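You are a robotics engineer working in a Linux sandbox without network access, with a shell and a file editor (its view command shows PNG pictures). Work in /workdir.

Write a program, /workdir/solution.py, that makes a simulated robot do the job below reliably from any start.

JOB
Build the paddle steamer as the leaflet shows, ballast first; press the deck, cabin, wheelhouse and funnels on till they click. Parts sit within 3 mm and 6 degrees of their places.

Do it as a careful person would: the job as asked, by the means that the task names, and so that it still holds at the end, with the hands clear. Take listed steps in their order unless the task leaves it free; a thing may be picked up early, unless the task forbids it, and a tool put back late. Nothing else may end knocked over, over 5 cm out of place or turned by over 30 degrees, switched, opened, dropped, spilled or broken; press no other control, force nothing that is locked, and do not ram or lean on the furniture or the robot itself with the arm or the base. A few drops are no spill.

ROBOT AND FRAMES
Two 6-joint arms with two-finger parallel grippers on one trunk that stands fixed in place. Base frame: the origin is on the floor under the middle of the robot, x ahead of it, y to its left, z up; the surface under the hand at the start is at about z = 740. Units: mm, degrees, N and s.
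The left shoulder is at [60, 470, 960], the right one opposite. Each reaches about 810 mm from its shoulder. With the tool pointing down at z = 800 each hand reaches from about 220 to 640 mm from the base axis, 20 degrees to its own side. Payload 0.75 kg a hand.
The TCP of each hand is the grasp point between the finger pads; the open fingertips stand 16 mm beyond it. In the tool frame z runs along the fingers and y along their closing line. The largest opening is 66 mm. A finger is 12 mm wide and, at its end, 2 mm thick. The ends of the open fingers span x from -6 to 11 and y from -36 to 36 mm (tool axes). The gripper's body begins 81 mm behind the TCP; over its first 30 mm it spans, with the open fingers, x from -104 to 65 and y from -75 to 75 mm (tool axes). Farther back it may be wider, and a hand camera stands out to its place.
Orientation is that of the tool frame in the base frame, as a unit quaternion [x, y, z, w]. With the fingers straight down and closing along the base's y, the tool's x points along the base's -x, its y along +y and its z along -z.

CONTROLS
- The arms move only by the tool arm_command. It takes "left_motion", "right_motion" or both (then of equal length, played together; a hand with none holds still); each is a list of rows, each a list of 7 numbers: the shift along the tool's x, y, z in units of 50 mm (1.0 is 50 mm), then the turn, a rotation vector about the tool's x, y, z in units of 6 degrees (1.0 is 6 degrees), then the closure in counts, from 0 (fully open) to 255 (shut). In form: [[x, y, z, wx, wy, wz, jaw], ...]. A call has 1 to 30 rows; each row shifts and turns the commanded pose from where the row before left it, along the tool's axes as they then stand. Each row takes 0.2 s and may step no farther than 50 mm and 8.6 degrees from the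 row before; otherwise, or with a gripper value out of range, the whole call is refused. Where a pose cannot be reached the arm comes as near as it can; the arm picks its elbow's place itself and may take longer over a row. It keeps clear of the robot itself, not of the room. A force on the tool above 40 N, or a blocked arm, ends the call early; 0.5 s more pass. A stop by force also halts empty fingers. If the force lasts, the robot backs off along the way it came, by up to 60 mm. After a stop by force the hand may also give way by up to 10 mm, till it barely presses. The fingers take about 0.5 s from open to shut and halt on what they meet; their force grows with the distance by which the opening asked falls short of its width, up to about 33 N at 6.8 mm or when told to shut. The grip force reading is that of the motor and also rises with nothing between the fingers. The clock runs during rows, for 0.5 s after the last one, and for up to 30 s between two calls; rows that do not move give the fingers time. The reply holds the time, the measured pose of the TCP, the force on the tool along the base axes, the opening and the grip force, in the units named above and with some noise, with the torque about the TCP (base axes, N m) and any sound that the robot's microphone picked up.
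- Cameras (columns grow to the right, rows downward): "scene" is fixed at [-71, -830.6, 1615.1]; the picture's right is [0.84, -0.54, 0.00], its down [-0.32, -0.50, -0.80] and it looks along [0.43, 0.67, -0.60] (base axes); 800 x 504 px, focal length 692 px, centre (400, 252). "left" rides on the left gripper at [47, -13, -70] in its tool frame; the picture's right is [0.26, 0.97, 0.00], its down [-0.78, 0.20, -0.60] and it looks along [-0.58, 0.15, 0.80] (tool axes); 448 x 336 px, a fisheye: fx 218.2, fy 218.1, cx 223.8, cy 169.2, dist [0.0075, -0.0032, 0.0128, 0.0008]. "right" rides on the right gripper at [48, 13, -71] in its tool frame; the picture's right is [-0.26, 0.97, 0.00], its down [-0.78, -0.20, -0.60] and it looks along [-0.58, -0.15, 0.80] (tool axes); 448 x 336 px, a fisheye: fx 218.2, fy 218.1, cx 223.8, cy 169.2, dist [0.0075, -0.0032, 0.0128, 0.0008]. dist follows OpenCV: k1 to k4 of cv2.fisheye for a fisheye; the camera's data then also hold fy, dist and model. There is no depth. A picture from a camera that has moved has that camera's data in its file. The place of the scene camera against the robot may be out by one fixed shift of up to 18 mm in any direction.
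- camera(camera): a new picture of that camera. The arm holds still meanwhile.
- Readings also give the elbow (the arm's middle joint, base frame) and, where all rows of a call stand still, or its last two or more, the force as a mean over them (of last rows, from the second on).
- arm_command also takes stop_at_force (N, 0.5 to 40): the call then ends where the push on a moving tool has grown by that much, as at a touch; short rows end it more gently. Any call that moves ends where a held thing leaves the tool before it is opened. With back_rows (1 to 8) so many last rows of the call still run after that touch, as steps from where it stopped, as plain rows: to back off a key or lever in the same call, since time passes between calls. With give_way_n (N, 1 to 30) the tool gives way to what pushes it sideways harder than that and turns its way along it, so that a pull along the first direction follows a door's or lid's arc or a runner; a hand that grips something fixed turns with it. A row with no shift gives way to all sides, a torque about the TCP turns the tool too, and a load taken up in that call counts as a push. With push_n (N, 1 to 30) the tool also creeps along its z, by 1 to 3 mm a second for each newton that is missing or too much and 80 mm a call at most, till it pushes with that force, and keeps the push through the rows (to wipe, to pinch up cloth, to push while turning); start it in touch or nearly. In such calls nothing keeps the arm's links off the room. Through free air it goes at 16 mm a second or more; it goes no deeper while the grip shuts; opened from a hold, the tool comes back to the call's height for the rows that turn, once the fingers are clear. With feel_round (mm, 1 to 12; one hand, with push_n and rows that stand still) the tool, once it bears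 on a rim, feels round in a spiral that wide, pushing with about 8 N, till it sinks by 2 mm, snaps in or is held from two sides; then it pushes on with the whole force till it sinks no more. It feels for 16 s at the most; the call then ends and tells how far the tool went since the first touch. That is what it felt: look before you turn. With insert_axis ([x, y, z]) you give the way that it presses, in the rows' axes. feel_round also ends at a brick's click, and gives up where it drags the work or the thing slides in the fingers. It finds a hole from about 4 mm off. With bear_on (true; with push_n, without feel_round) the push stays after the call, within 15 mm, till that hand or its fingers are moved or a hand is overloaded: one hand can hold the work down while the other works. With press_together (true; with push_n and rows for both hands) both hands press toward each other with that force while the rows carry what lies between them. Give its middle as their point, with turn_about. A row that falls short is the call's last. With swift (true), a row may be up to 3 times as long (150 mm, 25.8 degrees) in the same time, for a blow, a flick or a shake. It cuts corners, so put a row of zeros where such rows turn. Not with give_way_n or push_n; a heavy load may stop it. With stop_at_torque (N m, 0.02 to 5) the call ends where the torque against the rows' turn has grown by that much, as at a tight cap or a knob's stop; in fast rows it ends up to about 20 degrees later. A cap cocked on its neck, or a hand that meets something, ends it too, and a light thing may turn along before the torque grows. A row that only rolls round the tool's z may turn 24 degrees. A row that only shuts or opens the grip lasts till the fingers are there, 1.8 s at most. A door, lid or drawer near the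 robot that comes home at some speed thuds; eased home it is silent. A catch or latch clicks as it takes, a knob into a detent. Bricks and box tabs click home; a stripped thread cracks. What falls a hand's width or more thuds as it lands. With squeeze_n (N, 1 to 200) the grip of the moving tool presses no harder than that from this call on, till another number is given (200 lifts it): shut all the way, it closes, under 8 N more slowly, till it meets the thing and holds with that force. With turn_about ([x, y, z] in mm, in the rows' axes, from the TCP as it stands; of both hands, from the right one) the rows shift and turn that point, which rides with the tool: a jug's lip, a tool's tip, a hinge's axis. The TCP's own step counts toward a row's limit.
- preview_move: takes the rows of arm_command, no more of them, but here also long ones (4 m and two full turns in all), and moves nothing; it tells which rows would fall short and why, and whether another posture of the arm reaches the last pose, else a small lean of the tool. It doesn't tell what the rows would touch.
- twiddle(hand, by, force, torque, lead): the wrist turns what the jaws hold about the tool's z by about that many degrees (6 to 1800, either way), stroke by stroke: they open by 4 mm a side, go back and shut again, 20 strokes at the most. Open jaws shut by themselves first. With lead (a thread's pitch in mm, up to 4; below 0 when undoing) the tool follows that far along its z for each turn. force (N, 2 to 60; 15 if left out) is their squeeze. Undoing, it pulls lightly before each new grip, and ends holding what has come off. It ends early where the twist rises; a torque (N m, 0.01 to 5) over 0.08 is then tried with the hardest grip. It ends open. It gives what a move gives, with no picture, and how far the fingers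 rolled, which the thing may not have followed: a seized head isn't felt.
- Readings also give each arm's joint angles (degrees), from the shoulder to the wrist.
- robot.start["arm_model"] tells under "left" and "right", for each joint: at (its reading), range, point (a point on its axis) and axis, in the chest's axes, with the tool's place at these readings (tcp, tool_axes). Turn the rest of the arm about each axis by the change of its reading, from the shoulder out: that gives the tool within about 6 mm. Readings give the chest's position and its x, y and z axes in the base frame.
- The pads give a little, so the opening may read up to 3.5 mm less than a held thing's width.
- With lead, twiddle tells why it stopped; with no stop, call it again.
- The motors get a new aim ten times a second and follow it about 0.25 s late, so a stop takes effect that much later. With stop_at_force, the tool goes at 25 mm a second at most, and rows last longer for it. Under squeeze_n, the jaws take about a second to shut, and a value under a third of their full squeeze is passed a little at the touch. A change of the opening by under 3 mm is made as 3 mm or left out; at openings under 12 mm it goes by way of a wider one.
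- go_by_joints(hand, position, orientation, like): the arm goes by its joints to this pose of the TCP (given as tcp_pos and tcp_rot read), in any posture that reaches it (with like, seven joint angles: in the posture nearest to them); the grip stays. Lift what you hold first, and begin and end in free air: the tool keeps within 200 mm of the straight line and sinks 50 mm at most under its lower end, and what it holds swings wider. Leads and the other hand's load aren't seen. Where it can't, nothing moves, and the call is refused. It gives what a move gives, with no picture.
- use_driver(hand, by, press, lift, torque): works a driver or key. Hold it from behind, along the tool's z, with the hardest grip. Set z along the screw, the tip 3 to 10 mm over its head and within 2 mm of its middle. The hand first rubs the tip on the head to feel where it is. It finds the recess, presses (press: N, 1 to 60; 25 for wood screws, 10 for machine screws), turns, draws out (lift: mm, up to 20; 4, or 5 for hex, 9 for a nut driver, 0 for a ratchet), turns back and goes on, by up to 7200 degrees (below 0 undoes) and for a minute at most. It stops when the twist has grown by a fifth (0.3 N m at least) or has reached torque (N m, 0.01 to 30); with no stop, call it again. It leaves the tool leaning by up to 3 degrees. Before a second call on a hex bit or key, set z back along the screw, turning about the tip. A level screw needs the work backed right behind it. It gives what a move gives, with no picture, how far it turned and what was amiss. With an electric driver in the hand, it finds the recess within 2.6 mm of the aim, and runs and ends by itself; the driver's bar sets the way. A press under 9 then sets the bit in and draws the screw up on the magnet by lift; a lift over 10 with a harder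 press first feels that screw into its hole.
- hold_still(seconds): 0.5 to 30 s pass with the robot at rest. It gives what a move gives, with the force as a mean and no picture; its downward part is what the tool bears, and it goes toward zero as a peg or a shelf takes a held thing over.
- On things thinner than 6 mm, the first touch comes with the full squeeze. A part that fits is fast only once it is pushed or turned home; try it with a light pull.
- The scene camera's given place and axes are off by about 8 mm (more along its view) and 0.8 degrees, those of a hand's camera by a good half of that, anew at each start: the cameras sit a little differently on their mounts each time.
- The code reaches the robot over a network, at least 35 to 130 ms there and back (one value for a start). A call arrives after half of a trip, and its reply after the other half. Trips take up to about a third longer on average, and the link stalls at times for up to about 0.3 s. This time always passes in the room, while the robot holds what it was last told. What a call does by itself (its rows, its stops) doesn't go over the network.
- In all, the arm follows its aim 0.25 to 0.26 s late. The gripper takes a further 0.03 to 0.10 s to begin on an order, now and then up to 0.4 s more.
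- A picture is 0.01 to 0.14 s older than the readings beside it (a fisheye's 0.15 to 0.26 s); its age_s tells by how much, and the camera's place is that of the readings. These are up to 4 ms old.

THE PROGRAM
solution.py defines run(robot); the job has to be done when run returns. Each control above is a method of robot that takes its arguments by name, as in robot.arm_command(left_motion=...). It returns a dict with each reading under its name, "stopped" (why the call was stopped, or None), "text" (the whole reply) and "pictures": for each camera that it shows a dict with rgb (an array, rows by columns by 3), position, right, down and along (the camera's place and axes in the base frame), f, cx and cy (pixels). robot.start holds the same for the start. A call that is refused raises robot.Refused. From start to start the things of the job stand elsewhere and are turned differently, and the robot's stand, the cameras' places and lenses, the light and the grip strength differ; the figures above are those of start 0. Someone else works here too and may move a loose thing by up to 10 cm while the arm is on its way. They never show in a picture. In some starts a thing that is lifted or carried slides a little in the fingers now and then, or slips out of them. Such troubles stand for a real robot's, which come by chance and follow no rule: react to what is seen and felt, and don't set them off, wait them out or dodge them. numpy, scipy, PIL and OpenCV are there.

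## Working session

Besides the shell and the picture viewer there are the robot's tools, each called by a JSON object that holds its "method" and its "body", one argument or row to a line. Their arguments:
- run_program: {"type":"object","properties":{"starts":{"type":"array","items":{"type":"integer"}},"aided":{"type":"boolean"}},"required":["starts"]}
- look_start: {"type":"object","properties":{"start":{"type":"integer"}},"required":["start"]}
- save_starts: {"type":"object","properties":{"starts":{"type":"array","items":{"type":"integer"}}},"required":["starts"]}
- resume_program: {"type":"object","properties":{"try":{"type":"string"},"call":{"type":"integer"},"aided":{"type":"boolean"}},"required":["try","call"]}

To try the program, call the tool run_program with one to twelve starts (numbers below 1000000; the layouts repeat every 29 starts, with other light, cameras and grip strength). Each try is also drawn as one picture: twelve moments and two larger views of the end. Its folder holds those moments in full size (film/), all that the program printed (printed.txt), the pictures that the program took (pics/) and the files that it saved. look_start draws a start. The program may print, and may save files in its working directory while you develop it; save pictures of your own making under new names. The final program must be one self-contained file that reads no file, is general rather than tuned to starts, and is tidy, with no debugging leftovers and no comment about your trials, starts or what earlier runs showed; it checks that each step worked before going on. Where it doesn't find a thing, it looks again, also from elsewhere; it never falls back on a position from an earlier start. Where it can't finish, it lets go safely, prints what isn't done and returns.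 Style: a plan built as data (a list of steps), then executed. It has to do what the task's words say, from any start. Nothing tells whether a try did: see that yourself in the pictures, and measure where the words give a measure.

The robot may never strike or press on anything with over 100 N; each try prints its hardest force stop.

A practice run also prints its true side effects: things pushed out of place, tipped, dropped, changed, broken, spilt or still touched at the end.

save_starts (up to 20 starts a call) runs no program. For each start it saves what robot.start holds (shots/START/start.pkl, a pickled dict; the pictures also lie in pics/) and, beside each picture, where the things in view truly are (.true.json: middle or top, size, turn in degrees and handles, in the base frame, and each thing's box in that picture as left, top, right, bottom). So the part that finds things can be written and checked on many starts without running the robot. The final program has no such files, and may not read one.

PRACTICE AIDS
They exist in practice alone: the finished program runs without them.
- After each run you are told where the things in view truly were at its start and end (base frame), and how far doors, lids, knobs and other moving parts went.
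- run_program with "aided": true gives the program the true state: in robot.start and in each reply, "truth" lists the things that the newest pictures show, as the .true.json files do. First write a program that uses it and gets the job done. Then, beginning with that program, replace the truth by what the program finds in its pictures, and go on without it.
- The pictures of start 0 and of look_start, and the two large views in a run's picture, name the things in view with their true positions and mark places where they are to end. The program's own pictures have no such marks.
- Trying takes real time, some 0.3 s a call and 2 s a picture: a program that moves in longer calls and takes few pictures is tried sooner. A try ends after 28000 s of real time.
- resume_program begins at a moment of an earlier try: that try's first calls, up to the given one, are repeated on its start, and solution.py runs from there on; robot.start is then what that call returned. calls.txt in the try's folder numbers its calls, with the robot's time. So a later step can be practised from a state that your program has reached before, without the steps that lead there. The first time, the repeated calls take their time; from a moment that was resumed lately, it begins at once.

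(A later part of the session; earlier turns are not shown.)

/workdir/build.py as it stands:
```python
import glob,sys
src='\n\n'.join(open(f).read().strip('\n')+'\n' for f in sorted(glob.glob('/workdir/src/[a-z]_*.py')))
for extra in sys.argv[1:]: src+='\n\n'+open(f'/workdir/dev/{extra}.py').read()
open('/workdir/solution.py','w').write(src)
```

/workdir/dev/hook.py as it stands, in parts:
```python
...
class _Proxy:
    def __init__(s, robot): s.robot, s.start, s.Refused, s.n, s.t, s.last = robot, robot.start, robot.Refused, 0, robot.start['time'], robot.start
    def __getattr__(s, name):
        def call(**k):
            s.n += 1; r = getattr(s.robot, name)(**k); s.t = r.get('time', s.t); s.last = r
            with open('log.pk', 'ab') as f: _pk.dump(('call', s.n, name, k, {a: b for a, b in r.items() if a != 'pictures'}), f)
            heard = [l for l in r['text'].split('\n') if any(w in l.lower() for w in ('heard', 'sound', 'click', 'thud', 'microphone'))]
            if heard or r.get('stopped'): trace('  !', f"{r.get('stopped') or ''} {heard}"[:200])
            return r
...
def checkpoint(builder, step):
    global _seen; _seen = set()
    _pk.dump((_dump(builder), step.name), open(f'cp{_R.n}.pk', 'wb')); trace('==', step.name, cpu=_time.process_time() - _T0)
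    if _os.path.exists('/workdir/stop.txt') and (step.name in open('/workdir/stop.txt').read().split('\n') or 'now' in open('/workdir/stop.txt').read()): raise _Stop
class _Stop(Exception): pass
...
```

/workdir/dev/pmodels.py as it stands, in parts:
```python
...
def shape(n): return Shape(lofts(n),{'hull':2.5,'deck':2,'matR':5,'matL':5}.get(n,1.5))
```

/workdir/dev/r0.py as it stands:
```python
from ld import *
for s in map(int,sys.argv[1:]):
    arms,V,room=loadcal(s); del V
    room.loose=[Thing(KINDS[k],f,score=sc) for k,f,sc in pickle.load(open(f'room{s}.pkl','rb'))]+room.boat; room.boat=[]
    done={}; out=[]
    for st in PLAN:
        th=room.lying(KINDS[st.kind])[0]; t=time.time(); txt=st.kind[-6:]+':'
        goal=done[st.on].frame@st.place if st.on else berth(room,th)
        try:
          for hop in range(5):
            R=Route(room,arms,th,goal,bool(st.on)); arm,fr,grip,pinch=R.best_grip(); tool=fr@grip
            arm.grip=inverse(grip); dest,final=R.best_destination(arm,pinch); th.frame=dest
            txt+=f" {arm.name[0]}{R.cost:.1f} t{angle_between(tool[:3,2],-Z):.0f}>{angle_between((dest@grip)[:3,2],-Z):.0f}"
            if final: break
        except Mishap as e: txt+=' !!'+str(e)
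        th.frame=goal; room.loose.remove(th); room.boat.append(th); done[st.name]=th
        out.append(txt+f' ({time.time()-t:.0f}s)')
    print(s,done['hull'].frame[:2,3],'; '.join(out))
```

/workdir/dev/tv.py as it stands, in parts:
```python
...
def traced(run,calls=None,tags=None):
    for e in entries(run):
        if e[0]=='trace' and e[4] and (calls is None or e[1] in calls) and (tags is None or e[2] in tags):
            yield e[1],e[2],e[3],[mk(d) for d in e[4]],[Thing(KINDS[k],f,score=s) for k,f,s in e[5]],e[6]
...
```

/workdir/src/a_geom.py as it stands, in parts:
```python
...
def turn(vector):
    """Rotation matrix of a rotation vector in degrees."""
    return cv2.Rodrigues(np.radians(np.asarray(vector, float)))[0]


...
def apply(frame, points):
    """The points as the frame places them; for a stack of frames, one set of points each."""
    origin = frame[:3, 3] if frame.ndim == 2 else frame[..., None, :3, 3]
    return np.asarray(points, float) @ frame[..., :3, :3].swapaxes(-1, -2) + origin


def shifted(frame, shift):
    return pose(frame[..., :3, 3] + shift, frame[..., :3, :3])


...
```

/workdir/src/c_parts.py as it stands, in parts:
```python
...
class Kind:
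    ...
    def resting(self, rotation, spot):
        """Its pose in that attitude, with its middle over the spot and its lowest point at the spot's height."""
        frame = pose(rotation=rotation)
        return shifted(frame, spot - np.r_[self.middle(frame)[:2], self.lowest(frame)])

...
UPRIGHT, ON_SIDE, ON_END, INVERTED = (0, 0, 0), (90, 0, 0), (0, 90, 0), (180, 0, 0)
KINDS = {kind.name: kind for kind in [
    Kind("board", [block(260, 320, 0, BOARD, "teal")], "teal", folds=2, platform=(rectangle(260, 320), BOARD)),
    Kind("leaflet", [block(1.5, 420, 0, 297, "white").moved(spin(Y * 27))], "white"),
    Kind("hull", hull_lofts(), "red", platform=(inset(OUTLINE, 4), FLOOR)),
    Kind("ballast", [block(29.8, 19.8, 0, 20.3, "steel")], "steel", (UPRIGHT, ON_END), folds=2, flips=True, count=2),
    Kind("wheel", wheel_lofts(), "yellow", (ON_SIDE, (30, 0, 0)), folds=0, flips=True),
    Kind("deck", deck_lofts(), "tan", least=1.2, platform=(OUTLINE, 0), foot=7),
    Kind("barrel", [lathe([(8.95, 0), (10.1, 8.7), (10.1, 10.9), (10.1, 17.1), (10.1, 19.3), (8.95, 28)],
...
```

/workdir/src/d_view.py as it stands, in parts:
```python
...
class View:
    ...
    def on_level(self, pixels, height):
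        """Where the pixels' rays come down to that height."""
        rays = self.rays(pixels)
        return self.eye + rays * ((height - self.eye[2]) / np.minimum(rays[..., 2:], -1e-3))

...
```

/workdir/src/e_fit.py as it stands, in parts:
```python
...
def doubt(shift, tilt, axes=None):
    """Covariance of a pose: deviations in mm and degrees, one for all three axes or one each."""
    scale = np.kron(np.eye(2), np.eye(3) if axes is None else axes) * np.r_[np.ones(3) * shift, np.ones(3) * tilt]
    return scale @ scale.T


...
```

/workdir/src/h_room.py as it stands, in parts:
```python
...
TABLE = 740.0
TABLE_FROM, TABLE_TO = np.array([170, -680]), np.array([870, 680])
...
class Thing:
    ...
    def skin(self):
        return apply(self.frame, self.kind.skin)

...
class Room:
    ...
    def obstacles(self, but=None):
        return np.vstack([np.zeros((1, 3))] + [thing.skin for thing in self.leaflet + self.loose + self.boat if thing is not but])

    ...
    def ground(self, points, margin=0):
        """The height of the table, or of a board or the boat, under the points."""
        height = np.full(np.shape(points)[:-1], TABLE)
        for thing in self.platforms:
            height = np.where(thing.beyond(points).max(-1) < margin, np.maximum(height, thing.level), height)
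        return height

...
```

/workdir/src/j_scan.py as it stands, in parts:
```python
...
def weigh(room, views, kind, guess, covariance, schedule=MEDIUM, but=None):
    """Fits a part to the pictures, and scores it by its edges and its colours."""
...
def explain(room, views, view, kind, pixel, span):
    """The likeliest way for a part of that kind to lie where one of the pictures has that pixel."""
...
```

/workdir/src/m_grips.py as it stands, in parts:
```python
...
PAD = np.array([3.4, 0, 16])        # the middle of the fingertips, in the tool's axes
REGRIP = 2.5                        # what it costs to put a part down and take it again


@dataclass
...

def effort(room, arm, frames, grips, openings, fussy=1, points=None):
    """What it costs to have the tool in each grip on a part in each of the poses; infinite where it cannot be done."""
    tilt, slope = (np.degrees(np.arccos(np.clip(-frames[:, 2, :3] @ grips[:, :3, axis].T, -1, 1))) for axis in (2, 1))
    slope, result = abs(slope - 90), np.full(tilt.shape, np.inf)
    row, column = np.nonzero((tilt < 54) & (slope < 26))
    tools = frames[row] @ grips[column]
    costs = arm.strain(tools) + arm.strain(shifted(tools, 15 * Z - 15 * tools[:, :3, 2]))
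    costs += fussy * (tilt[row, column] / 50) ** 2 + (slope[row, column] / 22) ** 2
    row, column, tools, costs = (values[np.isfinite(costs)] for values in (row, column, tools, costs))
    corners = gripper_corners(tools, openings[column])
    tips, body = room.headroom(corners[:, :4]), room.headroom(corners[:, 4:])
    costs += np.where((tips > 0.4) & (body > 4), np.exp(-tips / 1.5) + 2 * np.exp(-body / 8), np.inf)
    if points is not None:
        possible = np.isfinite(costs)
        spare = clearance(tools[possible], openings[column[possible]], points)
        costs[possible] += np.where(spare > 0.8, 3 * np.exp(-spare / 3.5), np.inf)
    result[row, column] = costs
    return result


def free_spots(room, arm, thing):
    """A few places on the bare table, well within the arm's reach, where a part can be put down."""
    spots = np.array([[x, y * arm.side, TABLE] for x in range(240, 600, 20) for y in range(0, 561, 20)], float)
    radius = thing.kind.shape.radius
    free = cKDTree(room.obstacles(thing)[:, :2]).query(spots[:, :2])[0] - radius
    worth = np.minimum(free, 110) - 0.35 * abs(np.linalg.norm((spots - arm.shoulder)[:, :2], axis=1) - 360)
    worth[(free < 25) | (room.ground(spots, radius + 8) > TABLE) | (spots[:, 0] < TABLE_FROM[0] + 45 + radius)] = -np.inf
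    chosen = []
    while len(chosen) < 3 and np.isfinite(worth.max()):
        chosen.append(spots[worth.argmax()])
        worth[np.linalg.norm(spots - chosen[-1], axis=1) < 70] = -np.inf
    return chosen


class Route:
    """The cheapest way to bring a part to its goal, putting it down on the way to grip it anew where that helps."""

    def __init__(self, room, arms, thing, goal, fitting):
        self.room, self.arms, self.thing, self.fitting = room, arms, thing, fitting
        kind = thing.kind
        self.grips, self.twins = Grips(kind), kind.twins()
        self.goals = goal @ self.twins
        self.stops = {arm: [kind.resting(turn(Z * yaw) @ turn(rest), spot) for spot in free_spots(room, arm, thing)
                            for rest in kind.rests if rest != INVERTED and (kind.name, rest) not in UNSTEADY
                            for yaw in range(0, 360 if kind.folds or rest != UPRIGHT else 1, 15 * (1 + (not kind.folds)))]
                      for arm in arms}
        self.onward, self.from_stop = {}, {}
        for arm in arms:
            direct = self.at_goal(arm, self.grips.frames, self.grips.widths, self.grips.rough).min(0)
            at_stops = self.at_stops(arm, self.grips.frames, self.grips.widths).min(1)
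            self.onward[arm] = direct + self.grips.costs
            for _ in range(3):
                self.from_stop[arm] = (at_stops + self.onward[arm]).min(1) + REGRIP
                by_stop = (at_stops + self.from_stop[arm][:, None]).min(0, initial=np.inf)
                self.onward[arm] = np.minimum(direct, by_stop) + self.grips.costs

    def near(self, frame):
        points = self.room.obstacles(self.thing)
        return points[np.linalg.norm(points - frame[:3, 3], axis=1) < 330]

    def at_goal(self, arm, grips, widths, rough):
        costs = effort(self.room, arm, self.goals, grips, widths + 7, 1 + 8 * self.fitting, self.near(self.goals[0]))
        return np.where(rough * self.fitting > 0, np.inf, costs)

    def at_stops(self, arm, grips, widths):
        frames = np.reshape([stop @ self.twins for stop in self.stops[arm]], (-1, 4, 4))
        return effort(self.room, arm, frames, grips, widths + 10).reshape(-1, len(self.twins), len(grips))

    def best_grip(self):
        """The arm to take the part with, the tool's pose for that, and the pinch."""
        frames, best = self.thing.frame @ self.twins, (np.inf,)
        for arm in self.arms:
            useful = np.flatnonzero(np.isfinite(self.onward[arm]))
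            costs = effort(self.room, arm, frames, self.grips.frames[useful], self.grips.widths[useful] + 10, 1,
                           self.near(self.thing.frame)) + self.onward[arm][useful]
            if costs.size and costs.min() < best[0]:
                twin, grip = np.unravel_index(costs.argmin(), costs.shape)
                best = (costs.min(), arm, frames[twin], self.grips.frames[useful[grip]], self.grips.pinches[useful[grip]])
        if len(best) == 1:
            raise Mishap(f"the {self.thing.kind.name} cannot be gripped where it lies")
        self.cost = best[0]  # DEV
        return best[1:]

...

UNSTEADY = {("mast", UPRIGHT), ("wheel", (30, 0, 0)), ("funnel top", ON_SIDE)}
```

View /workdir/v/m.png

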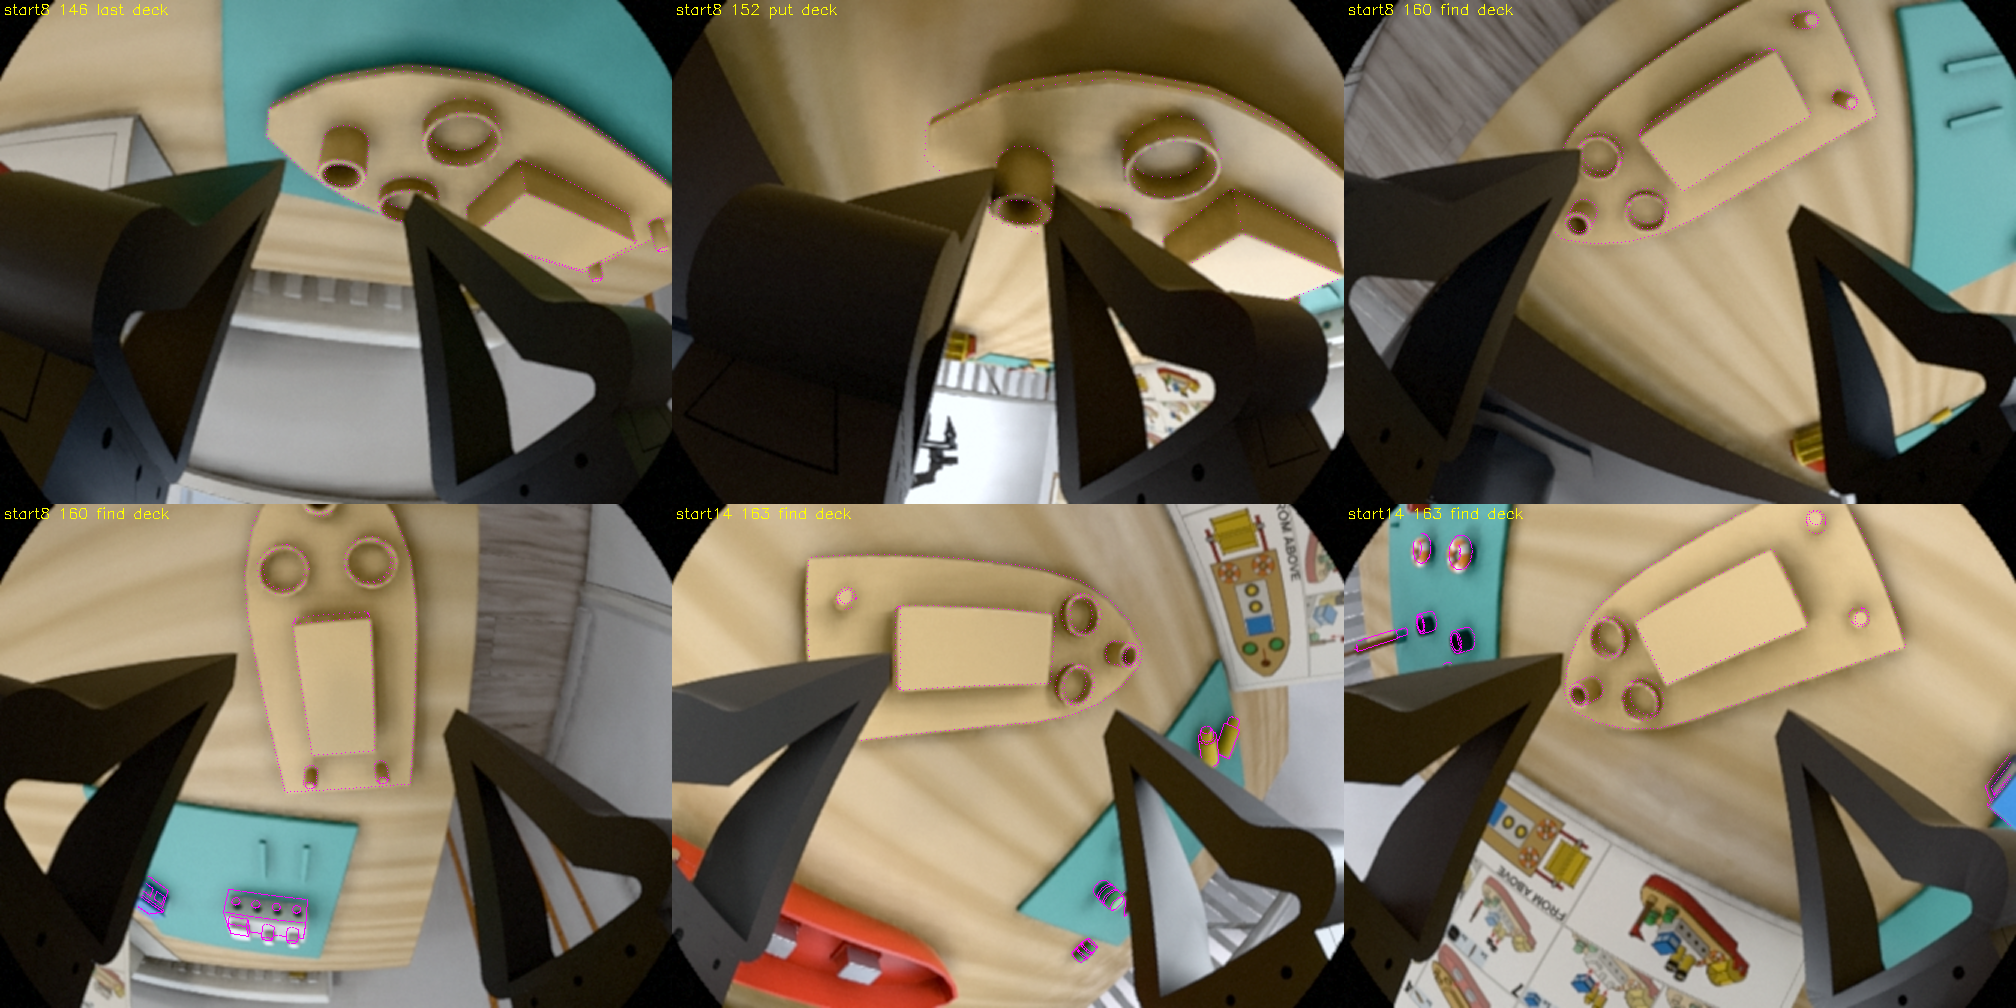

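```bash
cd /workdir/dev; export OMP_NUM_THREADS=1 OPENBLAS_NUM_THREADS=1; cat > t1.py <<'EOF'
from tv import *
import pickle
run=sys.argv[1]; K=KINDS['deck']; rng=np.random.default_rng(0); F=[];T=[]
for n,tag,name,V,things,k in traced(run,tags=('find','seek')):
    if n>330: break
    room=Room(); room.loose=[t for t in things if t.kind is not K]; d=[t for t in things if t.kind is K]
    for _ in range(3):
        px=rng.uniform([120,60],[330,200]); spot=V[0].on_level(px,TABLE)
        if d and np.linalg.norm(spot-d[0].middle)<170: continue
        r=explain(room,V,V[0],K,px,60)
        if r: F.append((round(r[0].score,2),round(r[0].q,2),len(r[0].views)))
    if name=='deck' and d: r=weigh(room,V,K,d[0].frame,doubt(3,2)); T.append((round(r.score,2),round(r.q,2),len(V)))
print('true',np.array(T[:10]).tolist()); print('false',np.array(sorted(F)[::-1][:10]).tolist())
EOF
python t1.py 013_start8 & python t1.py 013_start14; wait
```

```text
true [[1.58, 0.86, 2.0], [1.15, 0.4, 2.0], [1.03, 0.38, 1.0], [1.12, 0.38, 2.0], [1.05, 0.41, 1.0], [1.14, 0.39, 2.0], [1.03, 0.37, 1.0], [1.15, 0.4, 2.0], [1.03, 0.38, 1.0], [1.14, 0.39, 2.0]]
false [[0.86, 0.22, 1.0], [0.85, 0.11, 2.0], [0.84, 0.2, 1.0], [0.84, 0.09, 2.0], [0.83, 0.21, 1.0], [0.79, 0.1, 2.0], [0.78, 0.2, 1.0], [0.76, 0.17, 1.0], [0.73, 0.05, 2.0], [0.72, 0.11, 1.0]]
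true [[1.59, 0.87, 2.0], [1.14, 0.4, 2.0], [1.05, 0.39, 1.0], [1.15, 0.41, 2.0], [1.03, 0.38, 1.0], [1.15, 0.4, 2.0], [1.05, 0.39, 1.0], [1.15, 0.41, 2.0], [1.04, 0.39, 1.0], [1.14, 0.4, 2.0]]
false [[1.03, 0.32, 2.0], [0.99, 0.25, 2.0], [0.95, 0.22, 2.0], [0.94, 0.2, 2.0], [0.94, 0.2, 2.0], [0.9, 0.17, 2.0], [0.89, 0.17, 2.0], [0.88, 0.24, 1.0], [0.87, 0.24, 1.0], [0.87, 0.21, 1.0]]
```

```bash
cd /workdir; python - <<'EOF'
p='src/m_grips.py'; s=open(p).read()
a=s.index('def free_spots'); b=s.index('class Route')
s=s[:a]+'''def stopovers(room, arm, thing):
    """Poses on the bare table, well within the arm's reach, in which a part can be put down."""
    kind, others = thing.kind, cKDTree(room.obstacles(thing)[:, :2])
    spots = np.array([[x, y * arm.side, TABLE] for x in range(240, 600, 20) for y in range(0, 561, 20)], float)
    worth = np.minimum(others.query(spots[:, :2])[0] - kind.shape.radius, 110)
    worth -= 0.35 * abs(np.linalg.norm((spots - arm.shoulder)[:, :2], axis=1) - 360)
    attitudes = np.array([kind.resting(turn(Z * yaw) @ turn(rest), 0 * Z) for rest in kind.rests
                          if rest != INVERTED and (kind.name, rest) not in UNSTEADY
                          for yaw in range(0, 360 if kind.folds or rest != UPRIGHT else 1, 15 if kind.folds else 30)])
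    corners = kind.shape.corners[ConvexHull(kind.shape.corners).vertices]
    outlines, taken, found = apply(attitudes, np.vstack([corners, kind.skin[::40]])), [], []
    for spot in spots[np.argsort(-worth)]:
        if len(taken) < 3 and all(np.linalg.norm(spot - other) > 70 for other in taken) and room.ground(spot, 20) == TABLE:
            points = outlines + spot
            free = (others.query(points[..., :2])[0] > 25) & (room.ground(points, 10) == TABLE)
            free = (free & (points[..., 0] > TABLE_FROM[0] + 50) & (abs(points[..., 1]) < TABLE_TO[1] - 90)).all(1)
            if free.mean() > 0.3:
                taken.append(spot)
                found += list(shifted(attitudes[free], spot))
    return found


'''+s[b:]
a=s.index('        self.stops = {'); b=s.index('        self.onward, self.from_stop')
s=s[:a]+'        self.stops = {arm: stopovers(room, arm, thing) for arm in arms}\n'+s[b:]
s=s.replace('''

UNSTEADY = {("mast", UPRIGHT), ("wheel", (30, 0, 0)), ("funnel top", ON_SIDE)}
''','')
s=s.replace('''take it again
''','''take it again
UNSTEADY = {("mast", UPRIGHT), ("wheel", (30, 0, 0)), ("funnel top", ON_SIDE)}      # no part is put down like this
''',1)
open(p,'w').write(s.rstrip()+'\n')
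p='src/c_parts.py'; s=open(p).read(); s=s.replace('"tan", least=1.2,','"tan", least=1.05,'); open(p,'w').write(s)
p='dev/hook.py'; s=open(p).read()
s=s.replace("            s.n += 1; r =","            if s.n - getattr(s, 'mark') > 170: raise _Stop\n            s.n += 1; r =")
s=s.replace("robot.start['time'], robot.start\n","robot.start['time'], robot.start; s.mark, s.step = 10**6, None\n")
s=s.replace("    global _seen; _seen = set()\n","    global _seen; _seen = set()\n    if _R.step != step.name: _R.mark, _R.step = _R.n, step.name\n")
open(p,'w').write(s)
EOF
rm stop.txt; cd dev; export OMP_NUM_THREADS=1 OPENBLAS_NUM_THREADS=1; (python r0.py 1 8 10 14 > a.txt 2>&1 &  python r0.py 2 16 19 23 > b.txt 2>&1; wait); cat a.txt b.txt | tr ';' '\n' | grep "deck\|funnel\|!!\|rror" | tr '\n' ';' | sed 's/; deck/\n deck/g'; cd ..; python build.py hook
```

```text
 deck: l6.0 t30>30 l0.0 t0>0 (3s); funnel: r10.7 t21>15 r5.1 t38>53 r0.3 t0>0 (4s); funnel: r11.0 t30>0 r5.1 t38>53 r0.3 t0>0 (4s)
 deck: l4.9 t30>30 l0.0 t0>0 (4s); funnel: r7.3 t38>53 r0.3 t0>0 (3s); funnel: r1.6 t15>15 (1s)
 deck: l5.9 t30>30 l0.0 t0>0 (4s); funnel: r12.8 t40>38 r5.1 t38>53 r0.3 t0>0 (4s); funnel: r2.7 t23>23 (1s)
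 deck: l5.0 t38>38 l0.0 t0>0 (4s); funnel: r9.6 t17>8 r5.1 t38>53 r0.3 t0>0 (3s); funnel: r9.2 t30>30 r5.1 t38>53 r0.3 t0>0 (4s)
 deck: l6.6 t30>30 l0.0 t0>0 (3s); funnel: r8.8 t15>0 r5.1 t38>53 r0.3 t0>0 (4s); funnel: r7.9 t0>0 r5.1 t38>53 r0.3 t0>0 (4s)
 deck: l5.9 t30>30 l0.0 t0>0 (4s); funnel: r12.0 t0>0 r5.1 t38>53 r0.3 t0>0 (4s); funnel: r9.0 t15>0 r7.7 t0>0 r7.7 t0>0 r7.7 t0>0 r7.7 t0>0 (6s)
 deck: l5.4 t37>38 l0.0 t0>0 (6s); funnel: r7.8 t0>0 r5.3 t45>45 r0.3 t0>0 (3s); funnel: r5.5 t37>53 r0.3 t0>0 (2s)
 deck: l5.5 t38>38 l0.0 t0>0 (5s); funnel: r10.4 t27>23 r5.1 t38>53 r0.3 t0>0 (4s); funnel: r3.4 t23>23 (1s);
```

```bash
cd /workdir; python - <<'EOF'
p='src/m_grips.py'; s=open(p).read()
s=s.replace('''def effort(room, arm, frames, grips, openings, fussy=1, points=None):
    """What it costs to have the tool in each grip on a part in each of the poses; infinite where it cannot be done."""''','''def effort(room, arm, frames, grips, openings, points, fussy=1, rough=False):
    """What it costs to have the tool in each grip on a part in each of the poses; infinite where it cannot be done.

    The points are those of the things in the way; a rough reckoning takes the gripper's body for a ball.
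    """''')
s=s.replace('''    if points is not None:
        possible = np.isfinite(costs)
''','''    possible = np.isfinite(costs)
    if rough:
        spare = cKDTree(points[::5]).query(apply(tools[possible], [(-20, 0, -130)])[:, 0], distance_upper_bound=130)[0]
        costs[possible] += np.maximum(130 - spare, 0) / 8
    else:
''')
s=s.replace("widths + 7, 1 + 8 * self.fitting, self.near(self.goals[0]))","widths + 7, self.near(self.goals[0]), 1 + 8 * self.fitting)")
s=s.replace("        return effort(self.room, arm, frames, grips, widths + 10).reshape(","        costs = effort(self.room, arm, frames, grips, widths + 10, self.room.obstacles(self.thing), rough=True)\n        return costs.reshape(")
s=s.replace("self.grips.widths[useful] + 10, 1,\n","self.grips.widths[useful] + 10,\n")
open(p,'w').write(s)
EOF
cd dev; export OMP_NUM_THREADS=1 OPENBLAS_NUM_THREADS=1; (python r0.py 1 8 10 14 > a.txt 2>&1 &  python r0.py 2 16 19 23 > b.txt 2>&1; wait); cat a.txt b.txt | tr ';' '\n' | grep "deck\|funnel\|!!\|rror" | tr '\n' ';' | sed 's/; deck/\n deck/g'; cd ..; python build.py hook
```

```text
 deck: l6.0 t30>30 l0.0 t0>0 (3s); funnel: r10.7 t21>15 r5.1 t38>53 r0.3 t0>0 (4s); funnel: r11.0 t30>0 r5.1 t38>53 r0.3 t0>0 (4s)
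 deck: l4.9 t30>30 l0.0 t0>0 (4s); funnel: r7.3 t38>53 r0.3 t0>0 (2s); funnel: r1.6 t15>15 (1s)
 deck: l5.9 t30>30 l0.0 t0>0 (4s); funnel: r12.8 t40>38 r5.1 t38>53 r0.3 t0>0 (3s); funnel: r2.7 t23>23 (1s)
 deck: l5.0 t38>38 l0.0 t0>0 (4s); funnel: r9.6 t17>8 r5.1 t38>53 r0.3 t0>0 (3s); funnel: r9.2 t30>30 r5.1 t38>53 r0.3 t0>0 (3s)
 deck: l6.6 t30>30 l0.0 t0>0 (3s); funnel: r8.8 t15>0 r5.1 t38>53 r0.3 t0>0 (4s); funnel: r7.9 t0>0 r5.1 t38>53 r0.3 t0>0 (3s)
 deck: l5.9 t30>30 l0.0 t0>0 (4s); funnel: r12.0 t0>0 r5.1 t38>53 r0.3 t0>0 (3s); funnel: r9.0 t15>0 r5.1 t38>53 r0.3 t0>0 (3s)
 deck: l5.4 t38>38 l0.0 t0>0 (5s); funnel: r7.8 t0>0 r5.1 t38>53 r0.3 t0>0 (3s); funnel: r5.5 t37>53 r0.3 t0>0 (2s)
 deck: l5.5 t38>38 l0.0 t0>0 (5s); funnel: r10.5 t27>23 r5.1 t38>53 r0.3 t0>0 (4s); funnel: r3.4 t23>23 (1s);
```

{"method": "run_program", "body": {
  "starts": [8,14,2,19],
  "aided": true
}}

```text
start 8: the program ran to its end; ended at 834 s after 433 calls; force stops 0; side effects: ps buoy is still touched; picture: runs/014_start8/film.png
truly, at the start (base frame, mm): toy steamer hull middle [517.0, 13.0, 760.0], turned 29.0 degrees; ballast block middle [494.0, 348.0, 758.0], turned -7.0 degrees; ballast block middle [491.0, 298.0, 756.0], turned 39.0 degrees; paddle wheel middle [543.0, 501.0, 774.0], turned -103.0 degrees; funnel top middle [563.0, -231.0, 755.0], turned -42.0 degrees; toy lifebuoy middle [500.0, -195.0, 760.0], turned -90.0 degrees; toy barrel middle [341.0, -193.0, 754.0], turned 0.0 degrees; funnel top middle [618.0, -227.0, 755.0], turned -88.0 degrees; toy lifebuoy middle [500.0, -275.0, 760.0], turned -90.0 degrees; toy barrel middle [264.0, -261.0, 754.0], turned 73.0 degrees; toy mast middle [610.0, -360.0, 796.0], turned -90.0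 degrees; toy pennant middle [511.0, -423.0, 751.0], turned 176.0 degrees; steamer deck middle [726.0, 385.0, 761.0], turned -103.0 degrees; steamer cabin middle [636.0, 463.0, 770.0], turned -103.0 degrees; wheelhouse middle [610.0, 319.0, 763.0], turned 112.0 degrees; steamer funnel middle [498.0, -121.0, 750.0], turned 107.0 degrees
truly, at the end (base frame, mm): toy steamer hull middle [278.0, -16.0, 760.0], turned -90.0 degrees; paddle wheel middle [279.0, 100.0, 770.0], turned 90.0 degrees; funnel top middle [559.0, -230.0, 755.0], turned -42.0 degrees; toy lifebuoy middle [254.0, 45.0, 803.0], turned -105.0 degrees; toy barrel middle [255.0, -84.0, 793.0], turned -106.0 degrees; funnel top middle [614.0, -225.0, 755.0], turned -88.0 degrees; toy lifebuoy middle [302.0, 48.0, 784.0], turned 76.0 degrees; toy barrel middle [299.0, -85.0, 793.0], turned -33.0 degrees; toy mast middle [607.0, -358.0, 796.0], turned -89.0 degrees; toy pennant middle [511.0, -423.0, 751.0], turned 176.0 degrees; steamer deck middle [277.0, -41.0, 782.0], turned -90.0 degrees; steamer cabin middle [636.0, 463.0, 770.0], turned -103.0 degrees; wheelhouse middle [610.0, 319.0, 763.0], turned 112.0 degrees; steamer funnel middle [656.0, -273.0, 771.0], turned -89.0 degrees; large toy parts board middle [629.0, 409.0, 746.0], turned -103.0 degrees; small toy parts board middle [536.0, -279.0, 751.0], turned -89.0 degrees
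starboard lifebuoy: the fingers missed the lifebuoy
starboard lifebuoy: the starboard lifebuoy does not go on
starboard lifebuoy: the starboard lifebuoy does not go on
starboard lifebuoy: the starboard lifebuoy does not go on
starboard lifebuoy: the starboard lifebuoy does not go on
calls 433 time 834 cpu 61

start 14: the program ran to its end; ended at 979 s after 541 calls; force stops 0; side effects: ps buoy is still touched; picture: runs/014_start14/film.png
truly, at the start (base frame, mm): toy steamer hull middle [534.0, 1.0, 760.0], turned 2.0 degrees; ballast block middle [634.0, 287.0, 758.0], turned -18.0 degrees; ballast block middle [572.0, 288.0, 758.0], turned 74.0 degrees; paddle wheel middle [525.0, 448.0, 774.0], turned -93.0 degrees; funnel top middle [580.0, -195.0, 755.0], turned -90.0 degrees; toy lifebuoy middle [500.0, -195.0, 760.0], turned -90.0 degrees; toy barrel middle [442.0, -229.0, 762.0], turned -54.0 degrees; funnel top middle [580.0, -275.0, 755.0], turned -90.0 degrees; toy lifebuoy middle [500.0, -275.0, 760.0], turned -90.0 degrees; toy barrel middle [360.0, -320.0, 750.0], turned -92.0 degrees; toy mast middle [610.0, -360.0, 796.0], turned -90.0 degrees; toy pennant middle [444.0, -296.0, 759.0], turned 40.0 degrees; steamer deck middle [727.0, 365.0, 761.0], turned -93.0 degrees; steamer cabin middle [624.0, 427.0, 770.0], turned -93.0 degrees; wheelhouse middle [510.0, 236.0, 760.0], turned -1.0 degrees; steamer funnel middle [625.0, -206.0, 758.0], turned 85.0 degrees
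truly, at the end (base frame, mm): toy steamer hull middle [299.0, 3.0, 760.0], turned -89.0 degrees; paddle wheel middle [297.0, 119.0, 770.0], turned 91.0 degrees; funnel top middle [580.0, -195.0, 755.0], turned -90.0 degrees; toy lifebuoy middle [326.0, 68.0, 802.0], turned 123.0 degrees; toy barrel middle [321.0, -65.0, 793.0], turned 113.0 degrees; funnel top middle [580.0, -275.0, 755.0], turned -90.0 degrees; toy lifebuoy middle [500.0, -275.0, 760.0], turned -90.0 degrees; toy barrel middle [278.0, -65.0, 793.0], turned 123.0 degrees; toy mast middle [610.0, -360.0, 796.0], turned -90.0 degrees; toy pennant middle [444.0, -296.0, 759.0], turned 40.0 degrees; steamer deck middle [299.0, -21.0, 782.0], turned -89.0 degrees; steamer cabin middle [624.0, 427.0, 770.0], turned -93.0 degrees; wheelhouse middle [510.0, 236.0, 760.0], turned -1.0 degrees; steamer funnel middle [622.0, -205.0, 758.0], turned 172.0 degrees; steamer funnel middle [663.0, -233.0, 758.0], turned 118.0 degrees; large toy parts board middle [627.0, 372.0, 746.0], turned -93.0 degrees
starboard barrel: the starboard barrel does not go on
starboard barrel: the starboard barrel does not go on
port lifebuoy: the port lifebuoy does not go on
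port lifebuoy: the port lifebuoy does not go on
port lifebuoy: the port lifebuoy does not go on
port lifebuoy: the port lifebuoy does not go on
calls 541 time 979 cpu 65

start 2: the program ran to its end; ended at 599 s after 283 calls; force stops 0; side effects: none; picture: runs/014_start2/film.png
truly, at the start (base frame, mm): toy steamer hull middle [509.0, -18.0, 760.0], turned -118.0 degrees; ballast block middle [523.0, 294.0, 758.0], turned -102.0 degrees; ballast block middle [524.0, 231.0, 758.0], turned -52.0 degrees; paddle wheel middle [548.0, 387.0, 774.0], turned -102.0 degrees; funnel top middle [577.0, -304.0, 755.0], turned -91.0 degrees; toy lifebuoy middle [497.0, -303.0, 760.0], turned -91.0 degrees; toy barrel middle [342.0, -481.0, 750.0], turned -94.0 degrees; funnel top middle [576.0, -384.0, 755.0], turned -91.0 degrees; toy lifebuoy middle [496.0, -383.0, 760.0], turned -91.0 degrees; toy barrel middle [349.0, -322.0, 750.0], turned 92.0 degrees; toy mast middle [605.0, -469.0, 796.0], turned -91.0 degrees; toy pennant middle [434.0, -382.0, 759.0], turned 5.0 degrees; steamer deck middle [734.0, 274.0, 761.0], turned -102.0 degrees; steamer cabin middle [642.0, 351.0, 770.0], turned -102.0 degrees; wheelhouse middle [625.0, 192.0, 763.0], turned 18.0 degrees; steamer funnel middle [647.0, -334.0, 758.0], turned -56.0 degrees
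truly, at the end (base frame, mm): toy steamer hull middle [270.0, -20.0, 760.0], turned -90.0 degrees; ballast block middle [524.0, 231.0, 758.0], turned -52.0 degrees; paddle wheel middle [548.0, 387.0, 774.0], turned -102.0 degrees; funnel top middle [577.0, -304.0, 755.0], turned -91.0 degrees; toy lifebuoy middle [497.0, -303.0, 760.0], turned -91.0 degrees; toy barrel middle [342.0, -481.0, 750.0], turned -94.0 degrees; funnel top middle [576.0, -384.0, 755.0], turned -91.0 degrees; toy lifebuoy middle [496.0, -383.0, 760.0], turned -91.0 degrees; toy barrel middle [349.0, -322.0, 750.0], turned 92.0 degrees; toy mast middle [605.0, -469.0, 796.0], turned -91.0 degrees; toy pennant middle [434.0, -382.0, 759.0], turned 5.0 degrees; steamer deck middle [734.0, 274.0, 761.0], turned -102.0 degrees; steamer cabin middle [642.0, 351.0, 770.0], turned -102.0 degrees; wheelhouse middle [625.0, 192.0, 763.0], turned 18.0 degrees; steamer funnel middle [647.0, -334.0, 758.0], turned -56.0 degrees; steamer funnel middle [585.0, -340.0, 758.0], turned 71.0 degrees
fore ballast: the ballast is not where it was
fore ballast: the ballast is not where it was
aft ballast: the ballast is not where it was
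aft ballast: the ballast is not where it was
aft ballast: the ballast is not where it was
calls 283 time 599 cpu 73

start 19: the program ran to its end; ended at 1290 s after 654 calls; force stops 0; side effects: none; picture: runs/014_start19/film.png
truly, at the start (base frame, mm): toy steamer hull middle [506.0, 73.0, 760.0], turned -33.0 degrees; ballast block middle [559.0, 278.0, 758.0], turned -176.0 degrees; ballast block middle [496.0, 262.0, 758.0], turned -74.0 degrees; paddle wheel middle [540.0, 458.0, 774.0], turned -96.0 degrees; funnel top middle [580.0, -195.0, 755.0], turned -90.0 degrees; toy lifebuoy middle [500.0, -195.0, 760.0], turned -90.0 degrees; toy barrel middle [447.0, -188.0, 762.0], turned 111.0 degrees; funnel top middle [493.0, -155.0, 755.0], turned -92.0 degrees; toy lifebuoy middle [500.0, -275.0, 760.0], turned -90.0 degrees; toy barrel middle [460.0, -433.0, 754.0], turned -38.0 degrees; toy mast middle [610.0, -360.0, 796.0], turned -90.0 degrees; toy pennant middle [390.0, -441.0, 744.0], turned 42.0 degrees; steamer deck middle [737.0, 364.0, 761.0], turned -96.0 degrees; steamer cabin middle [638.0, 432.0, 770.0], turned -96.0 degrees; wheelhouse middle [447.0, 509.0, 755.0], turned -152.0 degrees; steamer funnel middle [680.0, -224.0, 758.0], turned -171.0 degrees
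truly, at the end (base frame, mm): toy steamer hull middle [274.0, -21.0, 760.0], turned -92.0 degrees; paddle wheel middle [278.0, 96.0, 770.0], turned 88.0 degrees; funnel top middle [276.0, 10.0, 854.0], turned -161.0 degrees; toy lifebuoy middle [302.0, 43.0, 784.0], turned -121.0 degrees; toy barrel middle [294.0, -89.0, 793.0], turned -86.0 degrees; funnel top middle [274.0, -16.0, 854.0], turned -119.0 degrees; toy lifebuoy middle [253.0, 45.0, 784.0], turned 179.0 degrees; toy barrel middle [250.0, -88.0, 793.0], turned 82.0 degrees; toy mast middle [270.0, -122.0, 827.0], turned -46.0 degrees; toy pennant middle [271.0, -110.0, 860.0], turned -92.0 degrees; steamer deck middle [273.0, -44.0, 782.0], turned -92.0 degrees; steamer cabin middle [274.0, -20.0, 803.0], turned -92.0 degrees; wheelhouse middle [273.0, -48.0, 827.0], turned -91.0 degrees; steamer funnel middle [275.0, 11.0, 834.0], turned -2.0 degrees; steamer funnel middle [274.0, -16.0, 834.0], turned -171.0 degrees; small toy parts board middle [540.0, -281.0, 751.0], turned -90.0 degrees
fore funnel top: the fore funnel top does not go on
pennant: the fingers missed the pennant
pennant: the right arm was stopped: stopped in row 6 (right hand): the held thing left the tool; the commanded pose is now the measured one
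calls 654 time 1290 cpu 91
```

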